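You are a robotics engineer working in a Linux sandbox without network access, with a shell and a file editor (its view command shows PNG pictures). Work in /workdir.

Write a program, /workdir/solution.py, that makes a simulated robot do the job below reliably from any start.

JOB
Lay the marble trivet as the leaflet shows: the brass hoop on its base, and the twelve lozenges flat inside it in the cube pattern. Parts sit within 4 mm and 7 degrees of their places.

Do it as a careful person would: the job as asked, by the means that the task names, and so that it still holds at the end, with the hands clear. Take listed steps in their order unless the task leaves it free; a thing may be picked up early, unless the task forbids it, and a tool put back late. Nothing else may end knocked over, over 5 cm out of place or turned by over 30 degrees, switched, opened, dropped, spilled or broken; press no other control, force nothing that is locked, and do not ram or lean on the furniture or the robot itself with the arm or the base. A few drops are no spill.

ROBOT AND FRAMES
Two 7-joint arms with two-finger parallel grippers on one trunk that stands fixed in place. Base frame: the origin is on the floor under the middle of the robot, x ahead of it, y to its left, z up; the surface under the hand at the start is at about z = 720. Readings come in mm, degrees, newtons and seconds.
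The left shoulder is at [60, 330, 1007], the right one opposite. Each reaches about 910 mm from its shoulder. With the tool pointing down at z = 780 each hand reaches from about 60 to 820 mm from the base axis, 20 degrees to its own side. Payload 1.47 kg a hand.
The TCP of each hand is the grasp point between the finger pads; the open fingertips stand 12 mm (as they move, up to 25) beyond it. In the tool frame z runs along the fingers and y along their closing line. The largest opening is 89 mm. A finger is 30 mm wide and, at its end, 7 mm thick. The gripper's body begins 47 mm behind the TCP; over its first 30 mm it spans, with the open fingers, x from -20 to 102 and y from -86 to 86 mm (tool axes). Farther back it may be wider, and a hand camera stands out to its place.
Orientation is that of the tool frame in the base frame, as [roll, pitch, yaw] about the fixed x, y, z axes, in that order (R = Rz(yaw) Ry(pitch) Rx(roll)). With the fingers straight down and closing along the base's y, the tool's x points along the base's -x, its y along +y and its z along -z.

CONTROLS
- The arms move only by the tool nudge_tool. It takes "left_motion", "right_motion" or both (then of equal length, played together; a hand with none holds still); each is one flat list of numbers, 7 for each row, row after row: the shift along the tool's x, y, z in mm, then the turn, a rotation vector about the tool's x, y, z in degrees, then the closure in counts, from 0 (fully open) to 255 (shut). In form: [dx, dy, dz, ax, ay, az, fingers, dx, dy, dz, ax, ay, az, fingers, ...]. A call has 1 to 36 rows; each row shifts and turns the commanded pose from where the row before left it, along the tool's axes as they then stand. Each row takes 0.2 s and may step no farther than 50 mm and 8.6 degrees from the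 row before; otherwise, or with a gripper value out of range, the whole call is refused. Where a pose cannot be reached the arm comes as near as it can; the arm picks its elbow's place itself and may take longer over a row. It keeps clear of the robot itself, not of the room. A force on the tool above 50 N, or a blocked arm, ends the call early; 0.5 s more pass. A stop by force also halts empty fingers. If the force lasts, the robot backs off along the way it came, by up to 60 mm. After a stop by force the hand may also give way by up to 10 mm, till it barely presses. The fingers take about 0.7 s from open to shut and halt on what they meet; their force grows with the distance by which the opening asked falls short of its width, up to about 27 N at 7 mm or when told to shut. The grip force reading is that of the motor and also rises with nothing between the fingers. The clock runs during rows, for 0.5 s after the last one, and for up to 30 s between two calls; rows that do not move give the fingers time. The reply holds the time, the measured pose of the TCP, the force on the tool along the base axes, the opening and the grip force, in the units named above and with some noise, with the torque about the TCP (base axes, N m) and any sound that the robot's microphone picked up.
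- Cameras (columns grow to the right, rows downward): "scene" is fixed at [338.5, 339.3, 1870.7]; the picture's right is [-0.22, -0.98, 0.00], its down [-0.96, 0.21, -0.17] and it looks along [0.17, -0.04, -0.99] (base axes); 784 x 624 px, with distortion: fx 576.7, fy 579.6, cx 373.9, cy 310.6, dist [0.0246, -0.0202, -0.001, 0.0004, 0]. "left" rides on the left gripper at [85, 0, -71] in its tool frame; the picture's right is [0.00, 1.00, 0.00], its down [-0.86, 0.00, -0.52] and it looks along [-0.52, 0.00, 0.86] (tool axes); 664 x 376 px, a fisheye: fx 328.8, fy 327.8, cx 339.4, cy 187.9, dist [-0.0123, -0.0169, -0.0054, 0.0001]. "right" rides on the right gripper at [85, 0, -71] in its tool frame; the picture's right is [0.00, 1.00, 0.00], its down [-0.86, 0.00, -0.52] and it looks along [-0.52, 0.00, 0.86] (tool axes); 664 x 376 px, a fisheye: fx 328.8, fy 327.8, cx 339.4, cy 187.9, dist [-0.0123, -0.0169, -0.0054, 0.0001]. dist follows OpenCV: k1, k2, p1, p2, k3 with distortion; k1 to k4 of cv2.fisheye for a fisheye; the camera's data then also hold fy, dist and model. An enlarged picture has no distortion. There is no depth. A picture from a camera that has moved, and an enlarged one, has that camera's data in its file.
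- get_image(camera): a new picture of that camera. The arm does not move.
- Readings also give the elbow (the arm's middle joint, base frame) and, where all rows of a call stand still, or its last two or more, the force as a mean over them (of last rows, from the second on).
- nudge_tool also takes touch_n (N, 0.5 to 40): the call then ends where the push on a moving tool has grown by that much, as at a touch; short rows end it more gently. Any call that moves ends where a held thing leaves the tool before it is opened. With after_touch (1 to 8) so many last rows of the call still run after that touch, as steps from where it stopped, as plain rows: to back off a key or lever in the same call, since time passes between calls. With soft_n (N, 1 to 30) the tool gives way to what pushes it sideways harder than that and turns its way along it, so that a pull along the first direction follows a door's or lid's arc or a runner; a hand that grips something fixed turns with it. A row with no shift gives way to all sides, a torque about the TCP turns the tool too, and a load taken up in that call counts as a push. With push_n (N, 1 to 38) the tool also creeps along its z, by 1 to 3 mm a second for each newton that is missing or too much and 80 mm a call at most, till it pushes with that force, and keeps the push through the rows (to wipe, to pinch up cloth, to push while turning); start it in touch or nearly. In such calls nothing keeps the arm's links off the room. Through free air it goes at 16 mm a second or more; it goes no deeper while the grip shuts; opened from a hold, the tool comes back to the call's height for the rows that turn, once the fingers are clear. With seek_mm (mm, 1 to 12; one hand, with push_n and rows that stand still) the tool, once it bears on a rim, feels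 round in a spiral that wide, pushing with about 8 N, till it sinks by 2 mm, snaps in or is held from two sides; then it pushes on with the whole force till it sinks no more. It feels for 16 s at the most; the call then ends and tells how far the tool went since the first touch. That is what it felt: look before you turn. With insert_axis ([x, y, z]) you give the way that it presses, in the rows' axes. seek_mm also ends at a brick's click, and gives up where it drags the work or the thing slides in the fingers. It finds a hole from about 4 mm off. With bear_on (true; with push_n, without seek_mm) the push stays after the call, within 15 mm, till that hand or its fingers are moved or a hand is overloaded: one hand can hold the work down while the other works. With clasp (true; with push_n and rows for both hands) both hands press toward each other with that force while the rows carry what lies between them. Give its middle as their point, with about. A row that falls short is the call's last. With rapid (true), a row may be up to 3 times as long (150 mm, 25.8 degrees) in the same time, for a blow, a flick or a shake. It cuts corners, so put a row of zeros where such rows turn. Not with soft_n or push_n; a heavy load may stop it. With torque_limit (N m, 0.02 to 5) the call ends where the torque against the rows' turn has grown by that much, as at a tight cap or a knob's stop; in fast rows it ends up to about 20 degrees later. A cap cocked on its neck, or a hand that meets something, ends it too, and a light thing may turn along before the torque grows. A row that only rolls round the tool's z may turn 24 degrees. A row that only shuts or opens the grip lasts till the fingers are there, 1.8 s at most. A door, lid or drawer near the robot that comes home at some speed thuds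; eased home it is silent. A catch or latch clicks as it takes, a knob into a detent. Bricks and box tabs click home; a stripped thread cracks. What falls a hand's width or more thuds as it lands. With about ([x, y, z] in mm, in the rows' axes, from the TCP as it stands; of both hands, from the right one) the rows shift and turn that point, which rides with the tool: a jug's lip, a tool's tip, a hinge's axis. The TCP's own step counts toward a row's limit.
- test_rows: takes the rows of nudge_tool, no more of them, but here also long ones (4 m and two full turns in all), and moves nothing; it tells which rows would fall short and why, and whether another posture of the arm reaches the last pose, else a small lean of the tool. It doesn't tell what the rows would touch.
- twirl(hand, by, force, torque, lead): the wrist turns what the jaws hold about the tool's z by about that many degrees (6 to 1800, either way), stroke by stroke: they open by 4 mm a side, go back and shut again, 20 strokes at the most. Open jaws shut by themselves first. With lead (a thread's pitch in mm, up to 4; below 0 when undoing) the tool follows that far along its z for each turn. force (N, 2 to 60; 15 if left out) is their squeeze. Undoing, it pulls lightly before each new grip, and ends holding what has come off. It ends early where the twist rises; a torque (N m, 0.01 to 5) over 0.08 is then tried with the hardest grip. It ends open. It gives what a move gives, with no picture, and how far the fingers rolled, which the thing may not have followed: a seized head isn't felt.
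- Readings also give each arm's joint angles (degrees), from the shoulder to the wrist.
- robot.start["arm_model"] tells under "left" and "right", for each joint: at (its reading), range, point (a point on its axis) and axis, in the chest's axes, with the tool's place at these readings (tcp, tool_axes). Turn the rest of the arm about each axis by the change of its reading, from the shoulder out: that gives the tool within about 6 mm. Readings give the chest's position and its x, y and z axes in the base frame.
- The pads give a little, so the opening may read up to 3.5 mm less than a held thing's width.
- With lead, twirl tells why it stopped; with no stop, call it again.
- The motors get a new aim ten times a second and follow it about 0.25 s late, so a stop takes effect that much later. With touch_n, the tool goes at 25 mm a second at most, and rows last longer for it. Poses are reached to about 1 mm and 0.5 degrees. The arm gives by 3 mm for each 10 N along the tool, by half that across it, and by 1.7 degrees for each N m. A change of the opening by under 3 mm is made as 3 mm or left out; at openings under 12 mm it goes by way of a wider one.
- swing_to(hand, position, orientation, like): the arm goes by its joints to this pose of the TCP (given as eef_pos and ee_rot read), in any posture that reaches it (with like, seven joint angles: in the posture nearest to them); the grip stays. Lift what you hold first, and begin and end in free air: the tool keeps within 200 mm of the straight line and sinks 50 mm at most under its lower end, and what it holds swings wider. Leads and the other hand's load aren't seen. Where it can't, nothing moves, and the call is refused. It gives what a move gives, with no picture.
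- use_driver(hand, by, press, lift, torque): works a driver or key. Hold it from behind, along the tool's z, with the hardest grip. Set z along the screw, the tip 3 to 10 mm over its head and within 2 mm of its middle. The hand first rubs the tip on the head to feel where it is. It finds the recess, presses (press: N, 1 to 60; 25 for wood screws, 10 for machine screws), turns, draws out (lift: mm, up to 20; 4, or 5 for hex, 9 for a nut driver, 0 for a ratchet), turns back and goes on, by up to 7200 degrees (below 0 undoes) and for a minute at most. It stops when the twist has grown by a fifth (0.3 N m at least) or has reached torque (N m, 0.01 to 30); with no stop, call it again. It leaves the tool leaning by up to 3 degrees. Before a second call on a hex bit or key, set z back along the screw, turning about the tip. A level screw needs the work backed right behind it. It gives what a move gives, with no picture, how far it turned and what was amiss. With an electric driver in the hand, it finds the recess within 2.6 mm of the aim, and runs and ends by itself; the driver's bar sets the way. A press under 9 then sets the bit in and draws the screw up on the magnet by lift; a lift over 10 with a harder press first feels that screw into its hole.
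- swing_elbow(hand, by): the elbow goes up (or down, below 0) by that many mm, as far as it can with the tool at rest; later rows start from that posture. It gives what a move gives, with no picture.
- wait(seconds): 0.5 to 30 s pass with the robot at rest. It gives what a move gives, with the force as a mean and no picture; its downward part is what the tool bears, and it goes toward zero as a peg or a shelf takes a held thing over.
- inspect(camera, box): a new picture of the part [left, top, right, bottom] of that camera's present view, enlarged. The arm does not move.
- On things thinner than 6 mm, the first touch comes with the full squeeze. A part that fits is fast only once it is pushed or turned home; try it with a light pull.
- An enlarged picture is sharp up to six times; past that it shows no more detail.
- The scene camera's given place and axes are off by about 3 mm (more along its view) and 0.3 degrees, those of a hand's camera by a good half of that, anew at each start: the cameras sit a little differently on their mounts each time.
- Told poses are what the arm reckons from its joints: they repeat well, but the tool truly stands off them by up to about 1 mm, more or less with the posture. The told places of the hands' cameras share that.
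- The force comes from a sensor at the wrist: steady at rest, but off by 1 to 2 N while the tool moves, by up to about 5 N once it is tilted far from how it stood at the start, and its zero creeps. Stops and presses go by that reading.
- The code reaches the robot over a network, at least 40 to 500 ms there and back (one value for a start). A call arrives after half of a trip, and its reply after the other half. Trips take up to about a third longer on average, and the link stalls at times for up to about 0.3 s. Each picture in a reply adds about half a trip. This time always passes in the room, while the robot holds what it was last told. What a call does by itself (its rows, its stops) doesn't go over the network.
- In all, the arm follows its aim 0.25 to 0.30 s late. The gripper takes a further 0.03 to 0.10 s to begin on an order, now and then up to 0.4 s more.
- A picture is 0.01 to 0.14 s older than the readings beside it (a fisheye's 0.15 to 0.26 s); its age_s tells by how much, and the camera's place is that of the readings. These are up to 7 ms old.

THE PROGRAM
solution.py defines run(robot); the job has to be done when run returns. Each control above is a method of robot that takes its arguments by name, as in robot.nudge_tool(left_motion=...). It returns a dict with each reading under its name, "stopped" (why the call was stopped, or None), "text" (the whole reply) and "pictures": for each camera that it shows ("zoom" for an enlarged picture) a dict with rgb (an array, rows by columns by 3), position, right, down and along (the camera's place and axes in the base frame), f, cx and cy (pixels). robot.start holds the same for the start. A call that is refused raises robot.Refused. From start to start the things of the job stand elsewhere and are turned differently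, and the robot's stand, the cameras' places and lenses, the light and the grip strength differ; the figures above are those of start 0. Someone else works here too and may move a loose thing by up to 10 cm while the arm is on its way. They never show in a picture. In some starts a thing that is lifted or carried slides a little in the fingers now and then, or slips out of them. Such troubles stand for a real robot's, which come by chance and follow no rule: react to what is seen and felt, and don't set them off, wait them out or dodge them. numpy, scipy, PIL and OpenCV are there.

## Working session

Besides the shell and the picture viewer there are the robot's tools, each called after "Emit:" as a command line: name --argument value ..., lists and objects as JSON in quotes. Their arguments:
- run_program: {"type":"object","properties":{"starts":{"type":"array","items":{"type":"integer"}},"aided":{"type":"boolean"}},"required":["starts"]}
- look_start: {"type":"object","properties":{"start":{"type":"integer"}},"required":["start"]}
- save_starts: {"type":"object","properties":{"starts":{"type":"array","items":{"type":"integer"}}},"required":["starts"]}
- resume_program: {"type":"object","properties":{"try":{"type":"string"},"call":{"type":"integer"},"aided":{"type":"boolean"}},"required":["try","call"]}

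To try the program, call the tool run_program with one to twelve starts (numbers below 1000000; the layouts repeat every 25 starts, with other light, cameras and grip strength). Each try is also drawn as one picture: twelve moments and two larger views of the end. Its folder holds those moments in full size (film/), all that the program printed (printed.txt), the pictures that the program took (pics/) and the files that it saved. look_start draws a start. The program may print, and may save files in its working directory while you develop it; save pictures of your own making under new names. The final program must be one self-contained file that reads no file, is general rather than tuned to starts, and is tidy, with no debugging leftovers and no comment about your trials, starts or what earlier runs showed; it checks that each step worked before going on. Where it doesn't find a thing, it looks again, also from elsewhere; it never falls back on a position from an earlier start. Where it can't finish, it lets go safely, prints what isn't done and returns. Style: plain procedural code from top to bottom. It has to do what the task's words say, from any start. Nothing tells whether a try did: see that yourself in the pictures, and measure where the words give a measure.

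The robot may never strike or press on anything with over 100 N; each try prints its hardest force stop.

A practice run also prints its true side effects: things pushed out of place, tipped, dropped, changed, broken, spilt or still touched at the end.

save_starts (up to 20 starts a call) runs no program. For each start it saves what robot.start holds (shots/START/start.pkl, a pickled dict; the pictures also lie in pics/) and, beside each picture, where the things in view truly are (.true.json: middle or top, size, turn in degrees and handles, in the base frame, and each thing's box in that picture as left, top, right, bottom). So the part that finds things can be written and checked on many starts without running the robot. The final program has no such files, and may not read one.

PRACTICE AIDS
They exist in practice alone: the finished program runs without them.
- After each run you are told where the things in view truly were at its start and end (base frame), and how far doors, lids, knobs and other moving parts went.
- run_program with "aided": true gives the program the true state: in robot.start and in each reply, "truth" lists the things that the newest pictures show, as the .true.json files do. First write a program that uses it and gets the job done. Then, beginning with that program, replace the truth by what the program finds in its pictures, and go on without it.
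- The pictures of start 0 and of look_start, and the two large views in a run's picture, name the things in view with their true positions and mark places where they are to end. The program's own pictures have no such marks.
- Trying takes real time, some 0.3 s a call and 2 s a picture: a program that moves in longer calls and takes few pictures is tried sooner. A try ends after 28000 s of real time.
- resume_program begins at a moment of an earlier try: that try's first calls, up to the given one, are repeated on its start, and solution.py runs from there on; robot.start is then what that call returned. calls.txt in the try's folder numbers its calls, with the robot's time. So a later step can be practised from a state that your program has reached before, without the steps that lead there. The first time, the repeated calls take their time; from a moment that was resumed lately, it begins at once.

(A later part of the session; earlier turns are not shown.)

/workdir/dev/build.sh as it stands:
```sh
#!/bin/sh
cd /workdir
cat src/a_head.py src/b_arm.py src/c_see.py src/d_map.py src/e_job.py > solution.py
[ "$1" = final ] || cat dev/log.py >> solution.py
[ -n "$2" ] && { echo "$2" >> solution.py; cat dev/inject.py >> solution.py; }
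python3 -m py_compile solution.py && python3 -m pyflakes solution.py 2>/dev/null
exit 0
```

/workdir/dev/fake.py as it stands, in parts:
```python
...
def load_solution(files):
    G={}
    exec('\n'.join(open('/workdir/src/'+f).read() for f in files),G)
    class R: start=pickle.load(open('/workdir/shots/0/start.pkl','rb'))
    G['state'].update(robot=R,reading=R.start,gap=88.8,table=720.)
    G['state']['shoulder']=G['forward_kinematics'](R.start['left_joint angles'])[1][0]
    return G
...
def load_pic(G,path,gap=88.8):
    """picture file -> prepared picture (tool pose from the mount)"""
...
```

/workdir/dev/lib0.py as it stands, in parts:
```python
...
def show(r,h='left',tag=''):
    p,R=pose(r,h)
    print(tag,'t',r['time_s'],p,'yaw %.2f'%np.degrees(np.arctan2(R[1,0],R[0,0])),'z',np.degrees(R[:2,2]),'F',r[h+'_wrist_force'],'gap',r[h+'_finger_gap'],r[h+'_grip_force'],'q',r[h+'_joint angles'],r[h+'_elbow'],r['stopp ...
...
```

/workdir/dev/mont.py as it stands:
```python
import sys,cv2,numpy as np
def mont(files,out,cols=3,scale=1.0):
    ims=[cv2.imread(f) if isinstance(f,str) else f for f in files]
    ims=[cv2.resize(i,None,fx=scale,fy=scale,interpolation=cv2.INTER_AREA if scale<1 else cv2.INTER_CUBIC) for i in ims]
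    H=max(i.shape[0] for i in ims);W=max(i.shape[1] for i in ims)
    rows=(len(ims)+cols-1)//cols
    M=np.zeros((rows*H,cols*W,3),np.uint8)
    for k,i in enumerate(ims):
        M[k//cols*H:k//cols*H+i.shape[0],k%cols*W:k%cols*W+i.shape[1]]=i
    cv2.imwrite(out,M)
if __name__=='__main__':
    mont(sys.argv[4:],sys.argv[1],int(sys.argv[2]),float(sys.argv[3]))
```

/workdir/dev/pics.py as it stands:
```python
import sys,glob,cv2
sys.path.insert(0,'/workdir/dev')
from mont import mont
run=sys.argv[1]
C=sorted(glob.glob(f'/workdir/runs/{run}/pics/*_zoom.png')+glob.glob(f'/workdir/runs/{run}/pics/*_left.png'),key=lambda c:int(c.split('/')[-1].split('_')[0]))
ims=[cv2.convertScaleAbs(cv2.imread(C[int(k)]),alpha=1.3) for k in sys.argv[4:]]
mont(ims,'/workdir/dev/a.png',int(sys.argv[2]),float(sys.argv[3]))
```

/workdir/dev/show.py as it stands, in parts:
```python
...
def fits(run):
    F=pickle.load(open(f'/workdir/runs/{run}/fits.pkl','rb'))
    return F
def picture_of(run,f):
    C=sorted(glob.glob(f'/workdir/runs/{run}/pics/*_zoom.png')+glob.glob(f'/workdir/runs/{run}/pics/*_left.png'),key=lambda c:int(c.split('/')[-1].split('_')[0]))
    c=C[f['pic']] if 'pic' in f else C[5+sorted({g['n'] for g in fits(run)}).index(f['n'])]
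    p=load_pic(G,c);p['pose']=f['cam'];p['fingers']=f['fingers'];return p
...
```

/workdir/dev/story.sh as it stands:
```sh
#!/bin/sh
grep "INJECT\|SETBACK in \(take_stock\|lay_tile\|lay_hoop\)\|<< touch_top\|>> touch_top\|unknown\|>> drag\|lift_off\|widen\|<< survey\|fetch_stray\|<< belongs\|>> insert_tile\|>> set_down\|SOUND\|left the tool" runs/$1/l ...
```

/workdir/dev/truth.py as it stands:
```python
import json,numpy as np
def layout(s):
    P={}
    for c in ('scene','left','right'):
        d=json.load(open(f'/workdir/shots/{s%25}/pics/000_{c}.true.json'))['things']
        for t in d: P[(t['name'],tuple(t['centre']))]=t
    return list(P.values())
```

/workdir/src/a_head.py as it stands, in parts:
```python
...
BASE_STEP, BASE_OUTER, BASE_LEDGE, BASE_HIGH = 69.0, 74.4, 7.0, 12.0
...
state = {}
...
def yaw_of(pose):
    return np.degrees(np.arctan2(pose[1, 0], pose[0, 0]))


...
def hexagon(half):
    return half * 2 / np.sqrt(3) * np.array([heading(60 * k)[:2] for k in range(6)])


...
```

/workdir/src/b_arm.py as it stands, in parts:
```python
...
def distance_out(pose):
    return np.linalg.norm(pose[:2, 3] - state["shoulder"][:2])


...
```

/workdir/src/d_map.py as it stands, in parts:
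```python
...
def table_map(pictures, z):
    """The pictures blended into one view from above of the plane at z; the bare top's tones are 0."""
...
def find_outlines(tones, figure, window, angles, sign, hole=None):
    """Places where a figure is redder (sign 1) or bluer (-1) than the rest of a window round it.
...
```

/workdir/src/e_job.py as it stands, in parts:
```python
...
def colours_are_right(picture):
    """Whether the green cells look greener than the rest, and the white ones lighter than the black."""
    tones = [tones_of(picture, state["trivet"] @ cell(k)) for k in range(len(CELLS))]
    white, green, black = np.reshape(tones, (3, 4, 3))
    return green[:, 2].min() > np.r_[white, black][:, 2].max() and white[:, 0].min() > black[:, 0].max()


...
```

```bash
cd /workdir; cat > dev/t20.py <<'E'
import sys;sys.path.insert(0,'/workdir/dev')
from fake import *
G=load_solution(['a_head.py','b_arm.py','c_see.py','d_map.py','e_job.py'])
import show
run='017_start3'
F=show.fits(run)
T=[f for f in F if f['name']=='TRIV'][-3:]
for f in T:
    p=show.picture_of(run,f)
    G['state']['trivet']=f['out'][0]
    print(f['who'],f['pic'],np.round([G['tones_of'](p,f['out'][0]@G['cell'](k)) for k in range(12)],2).tolist(), G['colours_are_right'](p))
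E
python3 dev/t20.py
```

```text
measure_trivet 59 [[5.309999942779541, 0.1599999964237213, 0.019999999552965164], [5.429999828338623, 0.10999999940395355, 0.009999999776482582], [5.400000095367432, 0.11999999731779099, 0.009999999776482582], [5.019999980926514, 0.10999999940395355, 0.009999999776482582], [4.820000171661377, -0.019999999552965164, 0.18000000715255737], [4.710000038146973, -0.05000000074505806, 0.15000000596046448], [4.96999979019165, -0.03999999910593033, 0.15000000596046448], [4.650000095367432, -0.019999999552965164, 0.1599999964237213], [4.75, 0.10999999940395355, 0.009999999776482582], [4.769999980926514, 0.03999999910593033, -0.0], [4.840000152587891, 0.12999999523162842, 0.009999999776482582], [3.7899999618530273, 0.10999999940395355, 0.029999999329447746]] True
measure_trivet 60 [[5.300000190734863, 0.1599999964237213, 0.009999999776482582], [4.769999980926514, 0.03999999910593033, 0.009999999776482582], [5.409999847412109, 0.12999999523162842, 0.009999999776482582], [4.96999979019165, 0.10999999940395355, 0.019999999552965164], [5.110000133514404, 0.18000000715255737, 0.029999999329447746], [4.730000019073486, -0.05000000074505806, 0.15000000596046448], [4.980000019073486, -0.019999999552965164, 0.1599999964237213], [4.639999866485596, -0.019999999552965164, 0.17000000178813934], [4.75, 0.10999999940395355, 0.009999999776482582], [4.75, 0.03999999910593033, 0.0], [5.400000095367432, 0.12999999523162842, 0.009999999776482582], [3.890000104904175, 0.10999999940395355, 0.019999999552965164]] False
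measure_trivet 61 [[5.349999904632568, 0.1599999964237213, 0.019999999552965164], [5.46999979019165, 0.10999999940395355, 0.009999999776482582], [5.429999828338623, 0.11999999731779099, 0.019999999552965164], [5.099999904632568, 0.10999999940395355, 0.009999999776482582], [4.880000114440918, -0.019999999552965164, 0.18000000715255737], [4.420000076293945, 0.03999999910593033, 0.09000000357627869], [5.039999961853027, -0.03999999910593033, 0.14000000059604645], [4.71999979019165, -0.029999999329447746, 0.1899999976158142], [4.769999980926514, 0.10999999940395355, 0.009999999776482582], [4.809999942779541, 0.03999999910593033, -0.009999999776482582], [5.420000076293945, 0.11999999731779099, 0.019999999552965164], [4.110000133514404, 0.07999999821186066, 0.009999999776482582]] False
```

```bash
cd /workdir; python3 dev/pics.py 017_start3 3 0.6 57 58 59 60 61 62 2>&1 || python3 dev/pics.py 017_start3 3 0.6 56 57 58 59 60 61
```

```text
(no output)
```

View /workdir/dev/a.png

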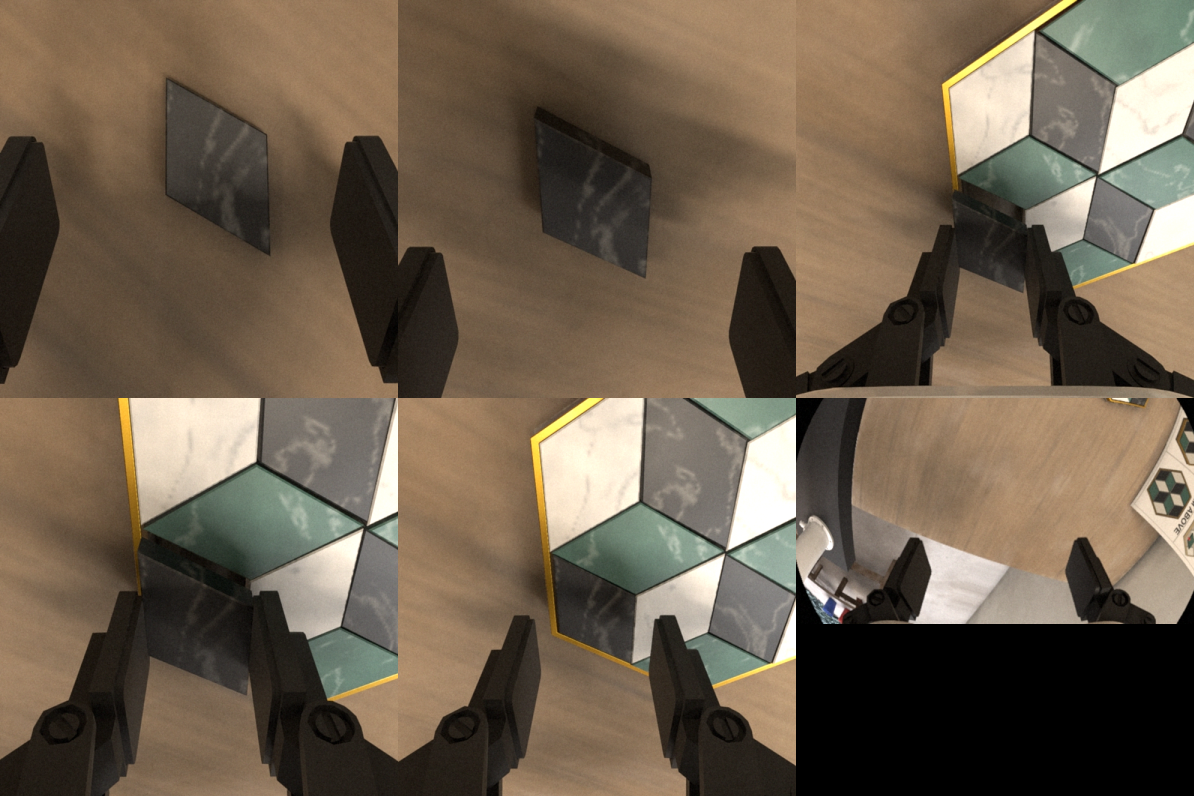

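```bash
cd /workdir; python3 - <<'E'
s=open('src/e_job.py').read()
old='''    return green[:, 2].min() > np.r_[white, black][:, 2].max() and white[:, 0].min() > black[:, 0].max()
'''
new='''    return (green[:, 2].min() > np.r_[white, black][:, 2].max()
            and white[:, 0].min() > np.median(black[:, 0]) and black[:, 0].max() < np.median(white[:, 0]))
'''
assert old in s
s=s.replace(old,new)
open('src/e_job.py','w').write(s)
E
dev/build.sh dev 'SEED = 3; PLAN = {0: "trivet", 3: "cell", 4: "cell", 5: "trivet", 6: "offset", 7: "offset", 10: "cell", 11: "trivet"}'
```

```text
(no output)
```

Emit:
run_program --starts '[13,24]' --aided true

```text
start 13: the program ran to its end; ended at 415 s after 345 calls; force stops 0; side effects: none; picture: runs/020_start13/film.png
truly, at the start (base frame, mm): brass hoop middle [580.0, 606.0, 726.0], turned 86.0 degrees; marble lozenge middle [413.0, 106.0, 725.0], turned 97.0 degrees; marble lozenge middle [496.0, 280.0, 725.0], turned -43.0 degrees; marble lozenge middle [724.0, 68.0, 725.0], turned -25.0 degrees; marble lozenge middle [591.0, 186.0, 725.0], turned 78.0 degrees; marble lozenge middle [463.0, 193.0, 725.0], turned -172.0 degrees; marble lozenge middle [702.0, 482.0, 725.0], turned -74.0 degrees; marble lozenge middle [704.0, -105.0, 725.0], turned -140.0 degrees; marble lozenge middle [779.0, 441.0, 725.0], turned 100.0 degrees; marble lozenge middle [535.0, -92.0, 725.0], turned 25.0 degrees; marble lozenge middle [754.0, 618.0, 725.0], turned 27.0 degrees; marble lozenge middle [531.0, -13.0, 725.0], turned -170.0 degrees; marble lozenge middle [836.0, -4.0, 725.0], turned 84.0 degrees; trivet base middle [655.0, 330.0, 726.0], turned -90.0 degrees
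truly, at the end (base frame, mm): brass hoop middle [650.0, 322.0, 726.0], turned 29.0 degrees; marble lozenge middle [413.0, 106.0, 725.0], turned 97.0 degrees; marble lozenge middle [496.0, 280.0, 725.0], turned -43.0 degrees; marble lozenge middle [724.0, 68.0, 725.0], turned -25.0 degrees; marble lozenge middle [557.0, 107.0, 725.0], turned 97.0 degrees; marble lozenge middle [463.0, 193.0, 725.0], turned -172.0 degrees; marble lozenge middle [728.0, 460.0, 725.0], turned -72.0 degrees; marble lozenge middle [704.0, -105.0, 725.0], turned -140.0 degrees; marble lozenge middle [779.0, 441.0, 725.0], turned 100.0 degrees; marble lozenge middle [535.0, -92.0, 725.0], turned 25.0 degrees; marble lozenge middle [754.0, 618.0, 725.0], turned 27.0 degrees; marble lozenge middle [531.0, -13.0, 725.0], turned -170.0 degrees; marble lozenge middle [836.0, -4.0, 725.0], turned 84.0 degrees; trivet base middle [640.0, 163.0, 726.0], turned -76.0 degrees; leaflet middle [948.0, 328.0, 853.0], turned -90.0 degrees
Setback: the hoop is not seated
Setback: the hoop can't be reached
Setback: the hoop can't be reached
Setback: the hoop can't be reached
Setback: the hoop can't be reached
Setback: the hoop can't be reached
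Setback: the hoop can't be reached
Setback: the hoop can't be reached
Setback: the hoop can't be reached
Setback: the hoop can't be reached
Not done: the hoop is not on the base, 12 lozenges are not laid.

start 24: the program ran to its end; ended at 1204 s after 696 calls; force stops 0; side effects: none; picture: runs/020_start24/film.png
truly, at the start (base frame, mm): brass hoop middle [542.0, 662.0, 726.0], turned -140.0 degrees; marble lozenge middle [538.0, 85.0, 725.0], turned -180.0 degrees; marble lozenge middle [509.0, 373.0, 725.0], turned -75.0 degrees; marble lozenge middle [760.0, 101.0, 725.0], turned -18.0 degrees; marble lozenge middle [520.0, 235.0, 725.0], turned -160.0 degrees; marble lozenge middle [616.0, 137.0, 725.0], turned 89.0 degrees; marble lozenge middle [720.0, 543.0, 725.0], turned 54.0 degrees; marble lozenge middle [388.0, 134.0, 725.0], turned -62.0 degrees; marble lozenge middle [477.0, 469.0, 725.0], turned -116.0 degrees; marble lozenge middle [619.0, -15.0, 725.0], turned 32.0 degrees; marble lozenge middle [793.0, 736.0, 725.0], turned 113.0 degrees; marble lozenge middle [678.0, 225.0, 725.0], turned -167.0 degrees; marble lozenge middle [432.0, 5.0, 725.0], turned 90.0 degrees; trivet base middle [655.0, 380.0, 726.0], turned -90.0 degrees
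truly, at the end (base frame, mm): brass hoop middle [656.0, 380.0, 733.0], turned -150.0 degrees; marble lozenge middle [538.0, 85.0, 725.0], turned -180.0 degrees; marble lozenge middle [656.0, 441.0, 737.0], turned -180.0 degrees; marble lozenge middle [760.0, 101.0, 725.0], turned -18.0 degrees; marble lozenge middle [520.0, 241.0, 725.0], turned -172.0 degrees; marble lozenge middle [657.0, 320.0, 737.0], turned 0.0 degrees; marble lozenge middle [720.0, 543.0, 725.0], turned 54.0 degrees; marble lozenge middle [573.0, 323.0, 728.0], turned -13.0 degrees; marble lozenge middle [477.0, 469.0, 725.0], turned -116.0 degrees; marble lozenge middle [619.0, -15.0, 725.0], turned 32.0 degrees; marble lozenge middle [793.0, 736.0, 725.0], turned 113.0 degrees; marble lozenge middle [678.0, 225.0, 725.0], turned -167.0 degrees; trivet base middle [655.0, 380.0, 726.0], turned -90.0 degrees; leaflet middle [898.0, 390.0, 853.0], turned -86.0 degrees
Setback: injected trivet
Setback: stopped (left hand): the held thing left the tool; the commanded pose is now the measured one
Setback: a fallen lozenge was not caught
Setback: stopped (left hand): the held thing left the tool; the commanded pose is now the measured one
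Setback: a lozenge is not where it was seen
Setback: a fallen lozenge was not caught
Setback: a fallen lozenge was not caught
Setback: a lozenge is not where it was seen
Setback: a fallen lozenge was not caught
Setback: a fallen lozenge was not caught
Setback: a lozenge is not where it was seen
Setback: a fallen lozenge was not caught
Not done:  10 lozenges are not laid.
```

```bash
cd /workdir; sed -n 1,75p runs/020_start13/log.txt | cut -c1-210 | grep -v "settle aim"
```

```text
[3 p0 10s] >> take_stock
[5 p0 12s] >> survey
[22 p4 29s] << survey ('(852.00 326.00 720.00 yaw 0.00 tilt 0.00)', '(652.00 330.00 720.00 yaw 28.00 tilt 0.00)', '(578.00 604.00 720.00 yaw 24.00 tilt 0.00)', 'w462,192 g534,-90 g414,106 w750,616 w496,278 g590
[22 p4 29s] >> calibrate
[27 p5 37s] fit calibrate BASE (654.86 327.18 717.84 yaw 29.80 tilt 0.00) d [ 2.86 -2.82 -2.16] [-0.   0.   1.8] share 0.60
[31 p6 45s] fit calibrate BASE (654.79 331.45 717.91 yaw 29.83 tilt 0.00) d [ 2.79  1.45 -2.09] [ 0.   -0.    1.83] share 0.61
[35 p6 51s] STOP nudge_tool stopped in row 9 (left hand): the force on the tool changed by as much as was asked; the commanded pose now li [-0.3, 0.1, 0.3]
[35 p6 51s]    feel_down aim [654.83 329.32 756.3 ] off [ 0.27 -0.02  0.  ] [ 0.  0. -0.] F [-0.3, 0.1, 0.3]
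[36 p6 52s] STOP nudge_tool stopped in row 3 (left hand): the force on the tool changed by as much as was asked; the commanded pose now li [-0.4, 0.2, 0.4]
[36 p6 52s]    feel_down aim [654.83 329.32 756.3 ] off [ 0.37 -0.02  0.  ] [ 0.  0. -0.] F [-0.4, 0.2, 0.4]
[36 p6 52s] << calibrate (array([ 2.14, -0.03, -2.08]), np.float64(719.9991119075373))
[36 p6 52s] >> lay_hoop
[43 p7 62s] fit take_hoop HOOP (579.60 605.35 720.07 yaw 25.46 tilt 0.21) d [1.6  1.35 0.07] [-0.18  0.1   1.46] share 0.75
[46 p8 65s] fit take_hoop HOOP (579.57 605.35 720.17 yaw 25.46 tilt 0.34) d [-0.03 -0.    0.1 ] [-0.    0.19  0.  ] share 0.81
[46 p8 65s] >> take (508.82 611.08 751.14 yaw 85.46 tilt 0.34) 24 (1, 7)
[48 p8 68s] settled in 0 [ 0.18 -0.08  0.16] [-0.   -0.07  0.24]
[50 p8 71s] << take 3.6
[55 p9 76s] fit measure_held HOOP (656.66 330.53 752.17 yaw -30.42 tilt 1.77) d [ 1.21 -0.56 -5.19] [-0.05  1.86 -0.4 ] share 0.28
[55 p9 76s] fit measure_held HOOP (654.50 331.92 735.46 yaw -29.35 tilt 13.97) d [  0.03   1.73 -21.9 ] [13.77  0.13 -0.09] share 0.79
[55 p9 76s] fit lay_hoop BASE (652.62 326.52 720.00 yaw 29.38 tilt 0.00) d [-2.21 -2.79 -0.  ] [ 0.    0.   -0.45] share 0.51
[56 p9 77s] settled in 1 [-0.57 -0.85  0.15] [ 0.1  -0.04  0.19]
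[58 p10 78s] fit measure_held HOOP (654.43 330.01 741.14 yaw -27.97 tilt 4.83) d [ 3.89  2.49 -0.67] [4.61 0.79 2.38] share 0.36
[58 p10 78s] fit measure_held HOOP (650.95 328.52 730.37 yaw -30.06 tilt 9.59) d [  0.13   2.92 -11.45] [9.42 0.   0.02] share 0.76
[58 p10 78s] fit lay_hoop BASE (649.56 323.10 720.00 yaw 29.13 tilt 0.00) d [-3.05 -3.42  0.  ] [-0.   -0.   -0.25] share 0.33
[61 p10 81s] settled in 3 [-0.65  0.39 -0.85] [ 0.2   0.25 -0.07]
[63 p11 82s] fit measure_held HOOP (649.46 327.84 737.75 yaw -28.47 tilt 2.58) d [2.77 3.37 2.03] [1.93 1.2  2.47] share 0.37
[63 p11 82s] fit measure_held HOOP (646.69 327.83 729.02 yaw -30.33 tilt 6.76) d [ 0.34  4.71 -6.7 ] [ 6.4  -1.11  0.4 ] share 0.73
[63 p11 82s] fit lay_hoop BASE (649.73 320.67 720.00 yaw 28.81 tilt 0.00) d [ 0.17 -2.43 -0.  ] [ 0.    0.   -0.33] share 0.35
[72 p11 90s] settled in 9 [-0.2   0.   -0.33] [-0.34  0.2   0.13]
[73 p11 94s]    feel_down aim [610.44 393.78 756.51] off [-0.64  0.42  0.19] [-0.15  0.13  0.1 ] F [-0.3, 0.4, -1.2]
[73 p11 94s] >> let_go
[81 p12 104s] fit hoop_is_seated HOOP (649.79 321.69 720.15 yaw 28.91 tilt 0.27) d [ 0.06  1.01 -6.85] [-0.05  0.26  0.11] share 0.90
[81 p12 104s] SETBACK in lay_hoop the hoop is not seated
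[81 p12 104s] >> take_stock
[83 p12 106s] >> survey
[102 p16 126s] << survey ('(854.00 328.00 720.00 yaw 0.00 tilt 0.00)', '(649.73 320.67 720.00 yaw 28.81 tilt 0.00)', '(648.00 322.00 720.00 yaw 28.00 tilt 0.00)', 'w462,194 g532,-90 g556,106 g412,106 b530,-12 w
[102 p16 126s] >> lay_hoop
[107 p17 134s] fit hoop_is_seated HOOP (649.81 321.44 720.24 yaw 28.88 tilt 0.28) d [ 0.08  0.77 -6.76] [-0.03  0.28  0.08] share 0.90
[110 p18 136s] fit take_hoop HOOP (649.73 321.59 720.31 yaw 28.92 tilt 0.29) d [ 1.73 -0.41  0.31] [-0.17  0.23  0.92] share 0.76
[110 p18 136s] SETBACK in lay_hoop the hoop can't be reached
[110 p18 136s] >> take_stock
[112 p18 139s] >> survey
[131 p22 161s] << survey ('(852.00 326.00 720.00 yaw 0.00 tilt 0.00)', '(649.73 320.67 720.00 yaw 28.81 tilt 0.00)', '(648.00 322.00 720.00 yaw 28.00 tilt 0.00)', 'w752,618 w702,-104 g534,-90 w462,194 g414,106 
[131 p22 161s] >> lay_hoop
[136 p23 169s] fit hoop_is_seated HOOP (649.96 321.89 720.07 yaw 28.89 tilt 0.25) d [ 0.23  1.21 -6.93] [-0.06  0.25  0.09] share 0.90
[139 p24 172s] fit take_hoop HOOP (650.01 321.51 720.18 yaw 28.89 tilt 0.30) d [ 2.01 -0.49  0.18] [-0.18  0.23  0.89] share 0.75
[139 p24 172s] SETBACK in lay_hoop the hoop can't be reached
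[139 p24 172s] >> take_stock
[141 p24 175s] >> survey
[160 p28 196s] << survey ('(854.00 326.00 720.00 yaw 0.00 tilt 0.00)', '(649.73 320.67 720.00 yaw 28.81 tilt 0.00)', '(648.00 322.00 720.00 yaw 28.00 tilt 0.00)', 'g534,-90 w752,618 w462,194 g556,108 w496,280 g
[160 p28 196s] >> lay_hoop
[165 p29 204s] fit hoop_is_seated HOOP (649.99 321.58 720.12 yaw 28.88 tilt 0.25) d [ 0.26  0.91 -6.88] [-0.07  0.24  0.08] share 0.90
[168 p30 207s] fit take_hoop HOOP (649.99 321.54 720.40 yaw 28.89 tilt 0.29) d [ 1.99 -0.46  0.4 ] [-0.17  0.23  0.89] share 0.75
[168 p30 207s] SETBACK in lay_hoop the hoop can't be reached
[168 p30 207s] >> take_stock
[170 p30 209s] >> survey
[189 p34 230s] << survey ('(854.00 328.00 720.00 yaw 0.00 tilt 0.00)', '(649.73 320.67 720.00 yaw 28.81 tilt 0.00)', '(648.00 322.00 720.00 yaw 28.00 tilt 0.00)', 'w462,194 g532,-90 g412,106 g556,106 w750,616 w
[189 p34 230s] >> lay_hoop
[194 p35 238s] fit hoop_is_seated HOOP (649.91 321.56 720.09 yaw 28.90 tilt 0.28) d [ 0.18  0.88 -6.91] [-0.04  0.28  0.09] share 0.90
[197 p36 240s] fit take_hoop HOOP (649.88 321.62 720.13 yaw 28.90 tilt 0.29) d [ 1.88 -0.38  0.13] [-0.16  0.24  0.9 ] share 0.75
[197 p36 240s] SETBACK in lay_hoop the hoop can't be reached
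[197 p36 240s] >> take_stock
```

View /workdir/runs/020_start13/film.png

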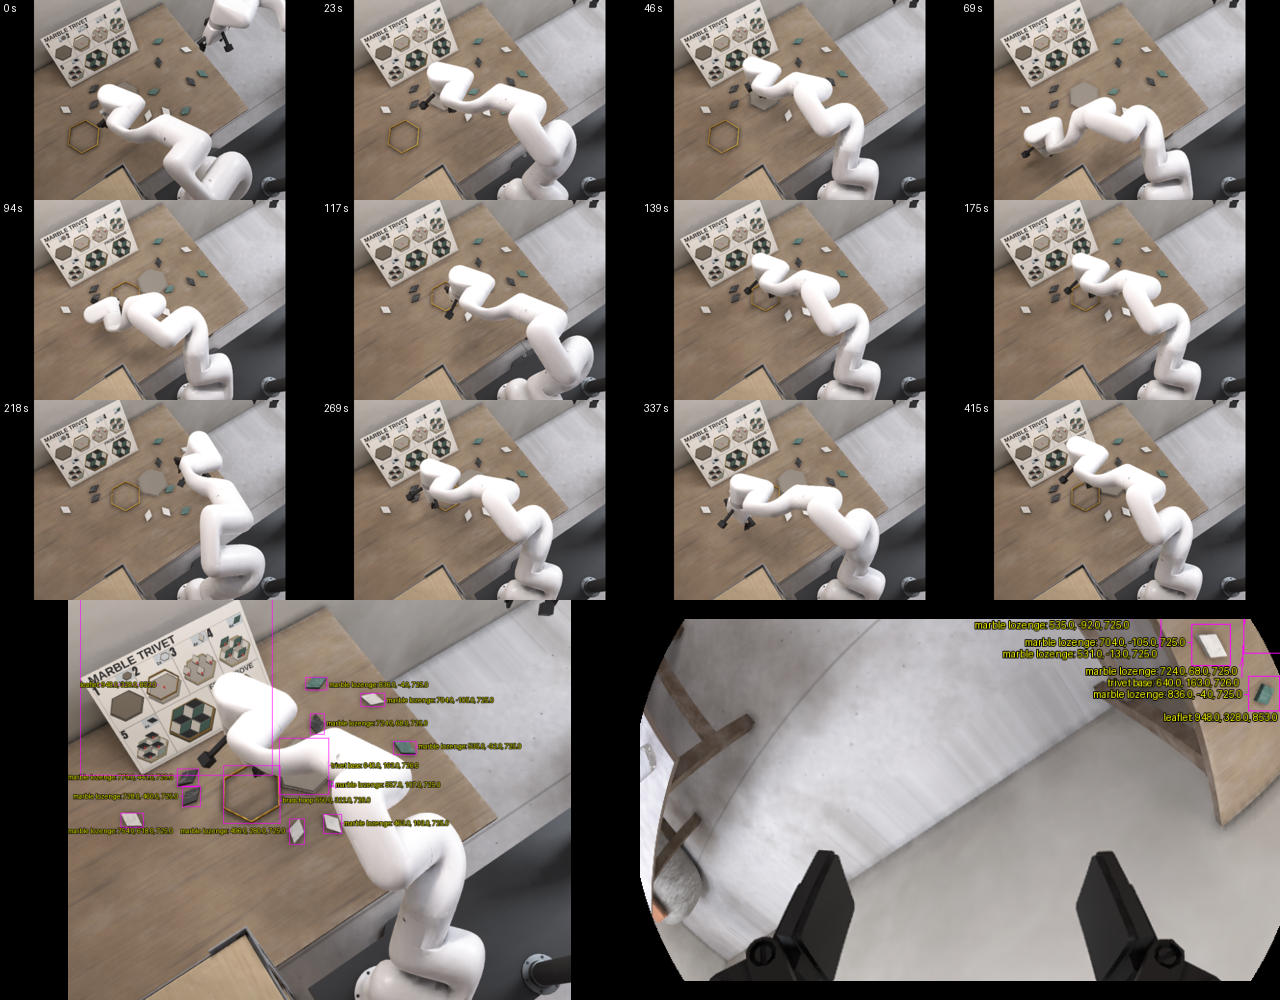

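```bash
cd /workdir; for r in runs/01[2-9]_* runs/020_*; do [ -f $r/log.txt ] && echo "$r $(grep -m1 '<< take ' $r/log.txt | cut -c1-40) | $(grep -m2 'measure_held HOOP\|lay_hoop HOOP' $r/log.txt | sed 's/.*tilt/tilt/' | tr '\n' '|')"; done; sed -n 46,56p runs/020_start13/calls.txt | cut -c1-220; python3 dev/pics.py 020_start13 3 0.6 8 9 10 11 12
```

```text
runs/012_start3  | 
runs/013_start3 [740 911s] << take (3.2, '(383.90 567.50 | tilt 3.64) d [-0.26  0.11 -4.32] [3.4  1.79 0.06] share 0.69|tilt 0.33) d [-0.29  0.15 -0.88] [-0.03 -0.27  0.12] share 0.71|
runs/014_start17 [74 p12 106s] << take (3.3, '(520.40 600 | 
runs/014_start3 [45 p7 68s] << take (3.2, '(384.00 567.0 | 
runs/015_start17 [45 p7 68s] << take (3.3, '(460.70 576.7 | tilt 7.35) d [-1.58  1.57 -3.07] [ 5.54  4.94 -0.47] share 0.46|tilt 4.98) d [ 1.21 -0.42 -2.28] [-1.03 -5.    0.52] share 0.85|
runs/015_start3 [45 p7 72s] << take (3.2, '(383.80 567.8 | tilt 4.36) d [-0.62  0.87 -5.7 ] [ 4.36 -0.14  0.05] share 0.74|tilt 0.72) d [ 0.01 -0.49 -0.47] [-0.36 -0.66  0.14] share 0.73|
runs/016_start3  | 
runs/016_start4 [44 p7 76s] << take (34.0, '(586.10 184. | 
runs/017_start3 [45 p7 67s] << take (3.2, '(383.60 567.3 | tilt 5.34) d [-0.48  1.63 -6.91] [ 5.44 -0.17  0.08] share 0.74|tilt 0.59) d [0.28 0.1  0.04] [ 0.15 -0.01 -0.03] share 0.72|
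runs/017_start4 [46 p7 78s] << take (3.2, '(594.80 584.5 | tilt 5.12) d [ 0.15 -1.17 -7.35] [-4.91  0.36 -0.03] share 0.78|tilt 0.36) d [ 0.37 -0.37  0.12] [-0.55 -0.01 -0.07] share 0.81|
runs/018_start22 [50 p8 71s] << take 3.1 | tilt 5.68) d [-1.65 -0.33 -1.36] [-2.74  5.02  0.4 ] share 0.47|tilt 5.50) d [-0.41 -0.67 -7.51] [-5.39  0.39  0.38] share 0.65|
runs/018_start6 [52 p8 74s] << take 3.2 | tilt 5.52) d [-1.22 -0.89 -0.64] [-2.86  4.59 -0.04] share 0.46|tilt 5.47) d [-0.71  1.43 -9.48] [-5.12  1.28  0.02] share 0.67|
runs/019_start12 [49 p8 95s] << take 3.1 | tilt 4.19) d [-0.67 -0.04 -5.98] [-4.17  0.53  0.45] share 0.59|tilt 4.20) d [-0.66 -0.11 -5.93] [-4.18  0.5   0.44] share 0.58|
runs/019_start5 [49 p8 75s] << take 3.2 | tilt 4.61) d [-1.03 -0.2  -2.27] [-1.75  4.4  -0.43] share 0.42|tilt 4.95) d [-0.13 -1.05 -8.83] [-5.05 -0.08 -0.13] share 0.64|
runs/020_start13 [50 p8 71s] << take 3.6 | tilt 1.77) d [ 1.21 -0.56 -5.19] [-0.05  1.86 -0.4 ] share 0.28|tilt 13.97) d [  0.03   1.73 -21.9 ] [13.77  0.13 -0.09] share 0.79|
runs/020_start24 [50 p8 90s] << take 3.1 | tilt 5.24) d [-0.55 -0.37 -1.38] [-2.08  4.76 -0.34] share 0.45|tilt 5.45) d [ 0.28 -1.23 -7.88] [-5.34  0.33 -0.05] share 0.63|
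46 65.1 s inspect
47 66.4 s nudge_tool
48 68.0 s nudge_tool
49 69.4 s nudge_tool
50 70.8 s nudge_tool
51 71.8 s nudge_tool
52 73.4 s swing_to
53 74.5 s swing_to
54 75.6 s wait
55 75.7 s inspect
56 77.0 s nudge_tool
```

View /workdir/dev/a.png

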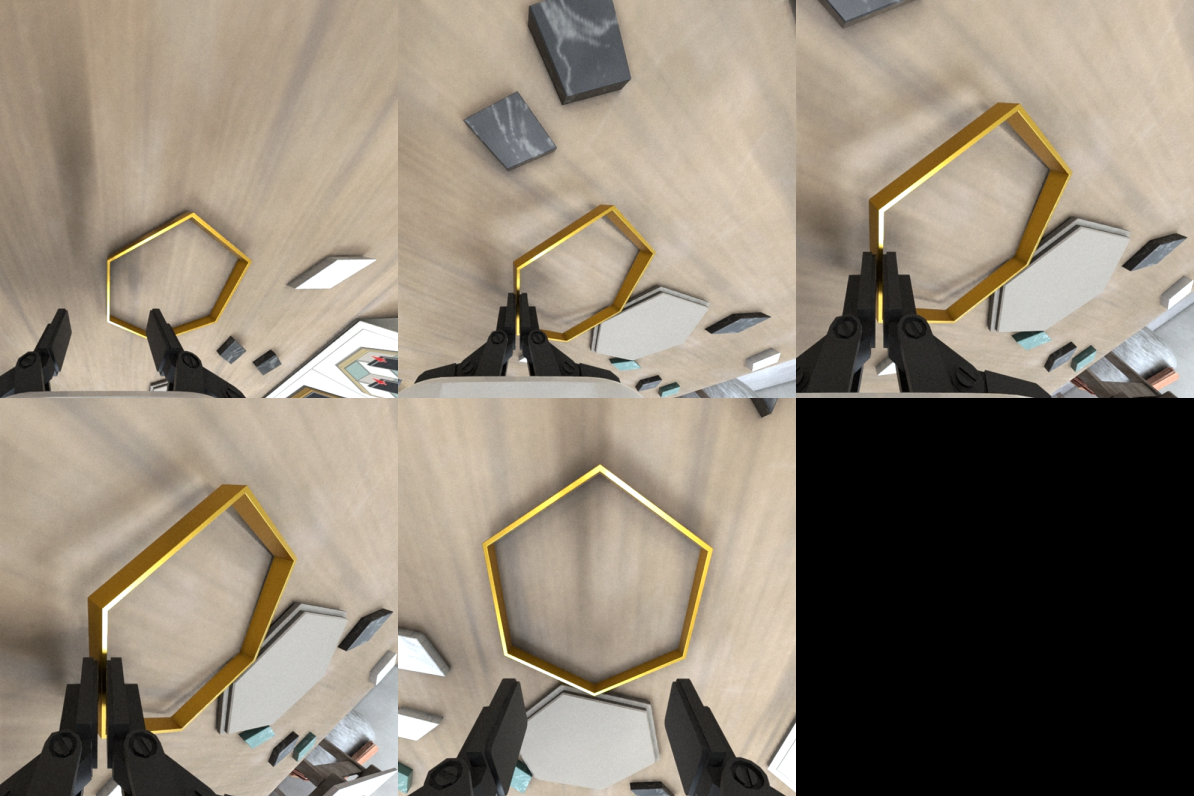

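```bash
cd /workdir; dev/story.sh 020_start24 260 | sed 's/\(survey\).*\(\[.*\]\).*/\1 \2/' | cut -c1-150 | grep -v ">> touch_top\|SETBACK in fetch\|SETBACK in take_stock a fallen"; grep "<< survey" runs/020_start24/log.txt | sed "s/.*', '\([wgb][0-9]\)/\1/" | cut -c1-200
```

```text
[22 p4 37s] survey []
[88 p13 148s] INJECT trivet (651.4 419.3 727.5 yaw -6.5)
[89 p13 150s] SETBACK in lay_tile injected trivet
[111 p17 184s] survey []
[120 p19 200s] unknown (648.8 420.4 738.5 yaw 172.0) 0.7
[120 p19 200s] >> fetch_stray (648.8 420.4 738.5 yaw 172.0)
[125 p19 215s] << touch_top -0.5
[131 p20 224s] fit fetch_stray TOP (651.2 421.0 732.5 yaw 172.6) d [2.4 0.5 0.  ] [-0.    0.    0.6] share 0.6
[131 p20 224s] << belongs_inside True
[140 p21 241s] >> set_down
[167 p25 284s] survey []
[181 p27 309s] >> insert_tile 0
[200 p29 338s] << touch_top -0.6
[214 p31 360s] >> insert_tile 1
[242 p33 401s] << touch_top -0.6
[256 p35 423s] >> insert_tile 2
[257 p35 425s] STOP swing_to stopped : the held thing left the tool
[257 p35 425s] SETBACK in insert_tile stopped : the held thing left the tool
[257 p35 425s] SETBACK in lay_tile stopped : the held thing left the tool
[277 p39 456s] survey [ 780., -158.])]
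[287 p41 473s] unknown (490.0 212.0 726.5 yaw 136.0) 0.5
[287 p41 473s] >> fetch_stray (490.0 212.0 726.5 yaw 136.0)
[291 p41 484s] << touch_top 8.4
[292 p41 486s] >> lift_off (490.0 212.0 729.0 yaw 136.0) 731.333949886891
[297 p41 496s] STOP nudge_tool stopped in row 2 : the held thing left the tool
[297 p41 496s] SETBACK in lift_off a fallen lozenge was not caught
[317 p45 526s] survey [490., 200.])]
[327 p47 544s] unknown (488.0 204.0 726.5 yaw 140.0) 0.6
[327 p47 544s] >> fetch_stray (488.0 204.0 726.5 yaw 140.0)
[332 p47 562s] << touch_top -0.9
[339 p48 573s] fit fetch_stray TOP (490.4 202.4 720.5 yaw 138.9) d [ 2.4 -1.5  0.  ] [-0.    0.   -1.0] share 0.6
[339 p48 573s] >> drag (490.4 202.4 720.5 yaw 138.9) (459.4 234.4 720.5 yaw 138.9)
[345 p48 587s] << touch_top -0.7
[367 p52 624s] survey []
[381 p54 650s] >> insert_tile 2
[383 p54 654s] STOP swing_to stopped : the held thing left the tool
[383 p54 654s] SETBACK in insert_tile stopped : the held thing left the tool
[383 p54 654s] SETBACK in lay_tile stopped : the held thing left the tool
[404 p58 684s] survey []
[417 p60 709s] SETBACK in lay_tile a lozenge is not where it was seen
[439 p64 743s] survey [570., 324.])]
[448 p66 761s] unknown (570.0 327.0 726.5 yaw 160.0) 0.3
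[448 p66 761s] >> fetch_stray (570.0 327.0 726.5 yaw 160.0)
[453 p66 775s] << touch_top 14.8
[454 p66 776s] >> lift_off (570.0 327.0 735.4 yaw 160.0) 731.333949886891
[459 p66 786s] SETBACK in lift_off a fallen lozenge was not caught
[480 p70 816s] survey [566., 322.])]
[489 p72 832s] unknown (572.0 324.0 726.5 yaw 164.0) 0.5
[489 p72 832s] >> fetch_stray (572.0 324.0 726.5 yaw 164.0)
[494 p72 847s] << touch_top 4.5
[495 p72 849s] >> lift_off (572.0 324.0 725.1 yaw 164.0) 731.333949886891
[500 p72 857s] SETBACK in lift_off a fallen lozenge was not caught
[521 p76 890s] survey []
[534 p78 914s] SETBACK in lay_tile a lozenge is not where it was seen
[556 p82 949s] survey [568., 322.])]
[565 p84 966s] unknown (571.0 323.0 726.5 yaw 164.0) 0.6
[565 p84 966s] >> fetch_stray (571.0 323.0 726.5 yaw 164.0)
[570 p84 982s] << touch_top 4.0
[571 p84 984s] >> lift_off (571.0 323.0 724.6 yaw 164.0) 731.333949886891
[576 p84 992s] SETBACK in lift_off a fallen lozenge was not caught
[597 p88 1024s] survey [566., 322.])]
[606 p90 1040s] unknown (571.0 324.0 726.5 yaw 164.0) 0.5
[606 p90 1040s] >> fetch_stray (571.0 324.0 726.5 yaw 164.0)
[611 p90 1055s] << touch_top 4.3
[612 p90 1057s] >> lift_off (571.0 324.0 724.9 yaw 164.0) 731.333949886891
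[617 p90 1065s] SETBACK in lift_off a fallen lozenge was not caught
[638 p94 1096s] survey [ 778., -158.])]
[651 p96 1121s] SETBACK in lay_tile a lozenge is not where it was seen
[673 p100 1156s] survey [568., 322.])]
[682 p102 1173s] unknown (571.0 323.0 726.5 yaw 164.0) 0.6
[682 p102 1173s] >> fetch_stray (571.0 323.0 726.5 yaw 164.0)
[687 p102 1188s] << touch_top 4.1
[688 p102 1190s] >> lift_off (571.0 323.0 724.7 yaw 164.0) 731.333949886891
[693 p102 1198s] SETBACK in lift_off a fallen lozenge was not caught
g516,236 g430,6 g616,-14 w612,140 b474,470 w506,374 w386,134 b672,226 b714,544 w788,734 b752,102 g536,86', [])
g430,6 g516,236 g536,86 g616,-12 w612,138 b476,470 w386,136 b714,542 b672,226 b754,102 w788,734', [])
g518,236 w614,140 g432,6 w618,526 g618,-14 g538,88 b476,470 w790,734 b756,104 w388,134 b674,226 b718,544', [])
g616,-14 g430,6 b476,470 g536,86 b716,544 b674,226 w790,734 b754,102 g518,236', [array([492., 204.]), array([ 780., -158.])])
g430,6 g536,86 g616,-12 b476,470 g518,236 b714,542 b754,102 b672,226 w788,734', [array([ 384., -138.]), array([490., 200.])])
g432,6 g538,88 g618,-14 b476,470 w790,736 b756,104 g518,242 b674,226 w462,234 b718,546', [])
g518,242 g430,6 g616,-14 b476,470 g536,86 b716,544 b674,226 b754,102 w788,736 w570,326', [])
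g430,6 g518,242 g536,86 g616,-14 b476,470 b714,542 b672,226 b754,102 w788,734', [array([570., 324.])])
g432,8 g538,88 g618,-14 g518,242 b476,470 w790,736 b756,104 b676,226 b718,546', [array([566., 322.])])
g518,242 g616,-14 g430,6 b476,470 g536,86 b716,544 b674,226 b754,102 w788,736 w570,322', [])
g430,6 g518,242 g536,86 g616,-12 b476,470 b714,542 b672,226 b752,102 w788,734', [array([ 410., -140.]), array([568., 322.])])
g432,8 g618,-14 g538,88 g518,242 b476,470 b756,104 w790,734 b676,226 b716,544', [array([566., 322.])])
g518,242 g616,-14 g430,6 b476,470 g536,86 b716,544 b674,226 b754,102 w788,736 w570,322', [array([ 778., -158.])])
g430,6 g536,86 g518,242 g616,-14 b476,470 b714,542 b754,102 b672,224 w788,734', [array([ 376., -138.]), array([568., 322.])])
```

```bash
cd /workdir; cat dev/fake.py | head -40; cat > dev/t21.py <<'E'
import sys;sys.path.insert(0,'/workdir/dev')
from fake import *
G=load_solution(['a_head.py','b_arm.py','c_see.py','d_map.py','e_job.py']);globals().update(G)
np.set_printoptions(precision=2,suppress=True,linewidth=200)
run=sys.argv[1]
C=sorted(glob.glob(f'/workdir/runs/{run}/pics/*_zoom.png')+glob.glob(f'/workdir/runs/{run}/pics/*_left.png'),key=lambda c:int(c.split('/')[-1].split('_')[0]))
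state.update(table=720.)
for last in map(int,sys.argv[2:]):
    P=[]
    for c in C[last-3:last+1]:
        p=load_pic(G,c); P.append(p)
    tones=table_map(P,730)
    for cl,pose,a,b in find_outlines(tones, hexagon(BASE_OUTER), hexagon(BASE_OUTER + 14), range(0, 60, 4), -1)[:3]: print(last,round(cl,2),pose[:2,3],yaw_of(pose),a,b)
cv2.imwrite('dev/a.png',np.uint8(np.clip(128+tones[::-1,::-1,1]*400,0,255)))
E
python3 dev/t21.py 020_start13 4 16 22 28
```

```text
import pickle,numpy as np
def load_solution(files):
    G={}
    exec('\n'.join(open('/workdir/src/'+f).read() for f in files),G)
    class R: start=pickle.load(open('/workdir/shots/0/start.pkl','rb'))
    G['state'].update(robot=R,reading=R.start,gap=88.8,table=720.)
    G['state']['shoulder']=G['forward_kinematics'](R.start['left_joint angles'])[1][0]
    return G
import glob,json,cv2,sys
sys.path.insert(0,'/workdir/dev')
from cam import load
def load_pic(G,path,gap=88.8):
    """picture file -> prepared picture (tool pose from the mount)"""
    p=load(path)
    st=G['state']; st.setdefault('camera error',np.zeros(3)); st.setdefault('leaflet',None)
    if 'camera mount' not in st:
        st['camera mount']=G['seen_from'](G['measured'](),G['camera_pose'](st['robot'].start['pictures']['left']))
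    tool=G['camera_pose'](p)@np.linalg.inv(st['camera mount'])
    q=G['prepared'](p,tool,gap); q['tool']=tool
    return q
4 2.9 [652. 330.] 28.0 [ 0.11 -0.13 -0.01] [-0.02 -0.01 -0.  ]
16 1.42 [152. 672.] 40.0 [-0.44 -0.08  0.  ] [-0.35  0.05  0.02]
16 0.92 [642. 160.] 52.0 [ 0.09 -0.11 -0.01] [-0.1   0.01  0.02]
22 1.21 [642. 164.] 52.0 [ 0.08 -0.12 -0.  ] [-0.07 -0.    0.01]
22 0.83 [186. 958.] 31.999999999999993 [-0.46 -0.14 -0.  ] [-0.5  -0.07 -0.  ]
28 0.91 [642. 160.] 52.0 [ 0.1  -0.12 -0.  ] [-0.09  0.    0.01]
```

```bash
cd /workdir; cat dev/t10.py | head -30; ls runs | cut -d_ -f1 | sort | uniq -c | tr '\n' ' '
```

```text
exec(open('dev/show.py').read())
from truth import layout
src=open('src/d_map.py').read()
for run in sys.argv[1:]:
    run,_,k=run.partition(':');k=int(k or 0)
    C=sorted(glob.glob(f'runs/{run}/pics/*_left.png'),key=lambda c:int(c.split('/')[-1].split('_')[0]))[1+4*k:5+4*k]
    P=iter([load_pic(G,c) for c in C])
    G['travel']=lambda *a:None;G['take_picture']=lambda:next(P)
    state.update(surveys=0,base=frame(*[t for t in layout(int(run.split('start')[1])) if 'base' in t['name']][0]['centre']),leaflet=None)
    survey()
    print(run,len(state['loose']),[b[:2,3].astype(int).tolist() for b in state['blots']])
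      1 002       2 004       1 005       1 006       1 007       1 008       1 009       5 010       8 011       1 012       1 013       2 014       2 015       2 016       2 017       2 018       2 019       2 020 
```

```bash
cd /workdir; cat > dev/t21.py <<'E'
import sys;sys.path.insert(0,'/workdir/dev')
from fake import *
G=load_solution(['a_head.py','b_arm.py','c_see.py','d_map.py','e_job.py']);globals().update(G)
np.set_printoptions(precision=2,suppress=True,linewidth=200)
state.update(table=720.)
for arg in sys.argv[1:]:
    run,_,k=arg.partition(':');k=int(k or 0)
    C=sorted(glob.glob(f'runs/{run}/pics/*_left.png'),key=lambda c:int(c.split('/')[-1].split('_')[0]))[1+4*k:5+4*k]
    P=[load_pic(G,c) for c in C]
    tones=table_map(P,730)
    out=[]
    for lo,hi in ((-9,9),(-0.12,0.0),(-0.09,-0.02)):
        t=tones.copy(); t[...,1]=np.clip(t[...,1],lo,hi)
        f=[e for e in find_outlines(t, hexagon(BASE_OUTER), hexagon(BASE_OUTER + 14), range(0, 60, 4), -1) if e[1][0,3]>300 and distance_out(e[1])<800][:2]
        out.append(' '.join(f"{cl:.2f}@{pose[0,3]:.0f},{pose[1,3]:.0f},{yaw_of(pose):.0f}({a[1]:.2f})" for cl,pose,a,b in f))
    print(arg[4:],' | '.join(out))
E
python3 dev/t21.py 020_start13 020_start13:1 020_start13:2 020_start13:3 020_start24 020_start24:1 019_start5 019_start12 018_start6 018_start22 017_start3 017_start4 015_start17 $(ls runs | grep ^011)
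```

```text
start13 2.90@652,330,28(-0.13) | 2.77@652,330,28(-0.12) | 1.96@652,330,28(-0.09)
start13:1 0.92@642,160,52(-0.11) | 2.09@636,160,44(-0.11) | 1.63@636,160,44(-0.09)
start13:2 1.21@642,164,52(-0.12) | 2.07@638,164,44(-0.11) | 1.61@638,164,44(-0.09)
start13:3 0.91@642,160,52(-0.12) | 2.08@636,162,44(-0.12) | 1.61@636,162,44(-0.09)
start24 2.54@650,382,28(-0.11) | 2.56@650,382,28(-0.11) | 1.97@650,382,32(-0.09)
start24:1  | 1.45@644,374,32(-0.08) | 1.23@646,374,32(-0.07)
start5 2.32@604,334,32(-0.11) | 2.36@604,334,32(-0.11) | 1.89@604,334,32(-0.09)
start12 2.68@604,330,32(-0.11) | 2.70@604,330,32(-0.11) | 2.00@604,330,32(-0.09)
start6 2.51@606,332,28(-0.11) | 2.56@606,332,28(-0.11) | 2.01@606,332,28(-0.09)
start22 2.71@604,332,32(-0.11) | 2.73@604,332,32(-0.11) | 2.01@604,332,32(-0.09)
start3 2.53@600,336,28(-0.11) | 2.54@600,336,28(-0.11) | 1.91@602,336,28(-0.09)
start4 2.59@604,330,32(-0.12) | 2.62@604,330,32(-0.11) | 1.95@604,330,28(-0.09)
start17 2.78@604,334,32(-0.11) | 2.78@604,334,32(-0.11) | 2.04@604,334,32(-0.09)
start0 2.65@604,330,28(-0.11) | 2.65@604,330,28(-0.11) | 1.95@604,330,28(-0.09)
start1 1.98@600,334,28(-0.10) 1.03@380,-234,8(-0.32) | 2.02@600,334,28(-0.09) | 1.72@600,334,28(-0.08)
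start12 2.69@604,330,32(-0.11) | 2.70@604,330,32(-0.11) | 2.01@604,330,32(-0.09)
start14 2.52@652,382,28(-0.11) 0.80@400,-194,4(-0.27) | 2.52@652,382,28(-0.10) | 1.99@652,382,28(-0.09)
start17 2.75@604,334,32(-0.11) | 2.75@604,334,32(-0.11) | 2.03@604,334,32(-0.09)
start24 2.55@650,382,28(-0.11) | 2.56@650,382,28(-0.11) | 1.97@650,382,28(-0.09)
start4 2.54@604,330,32(-0.12) | 2.56@604,330,32(-0.11) | 1.92@604,330,28(-0.09)
start9 2.68@602,334,32(-0.12) | 2.66@602,334,32(-0.11) | 1.92@602,334,32(-0.09)
```

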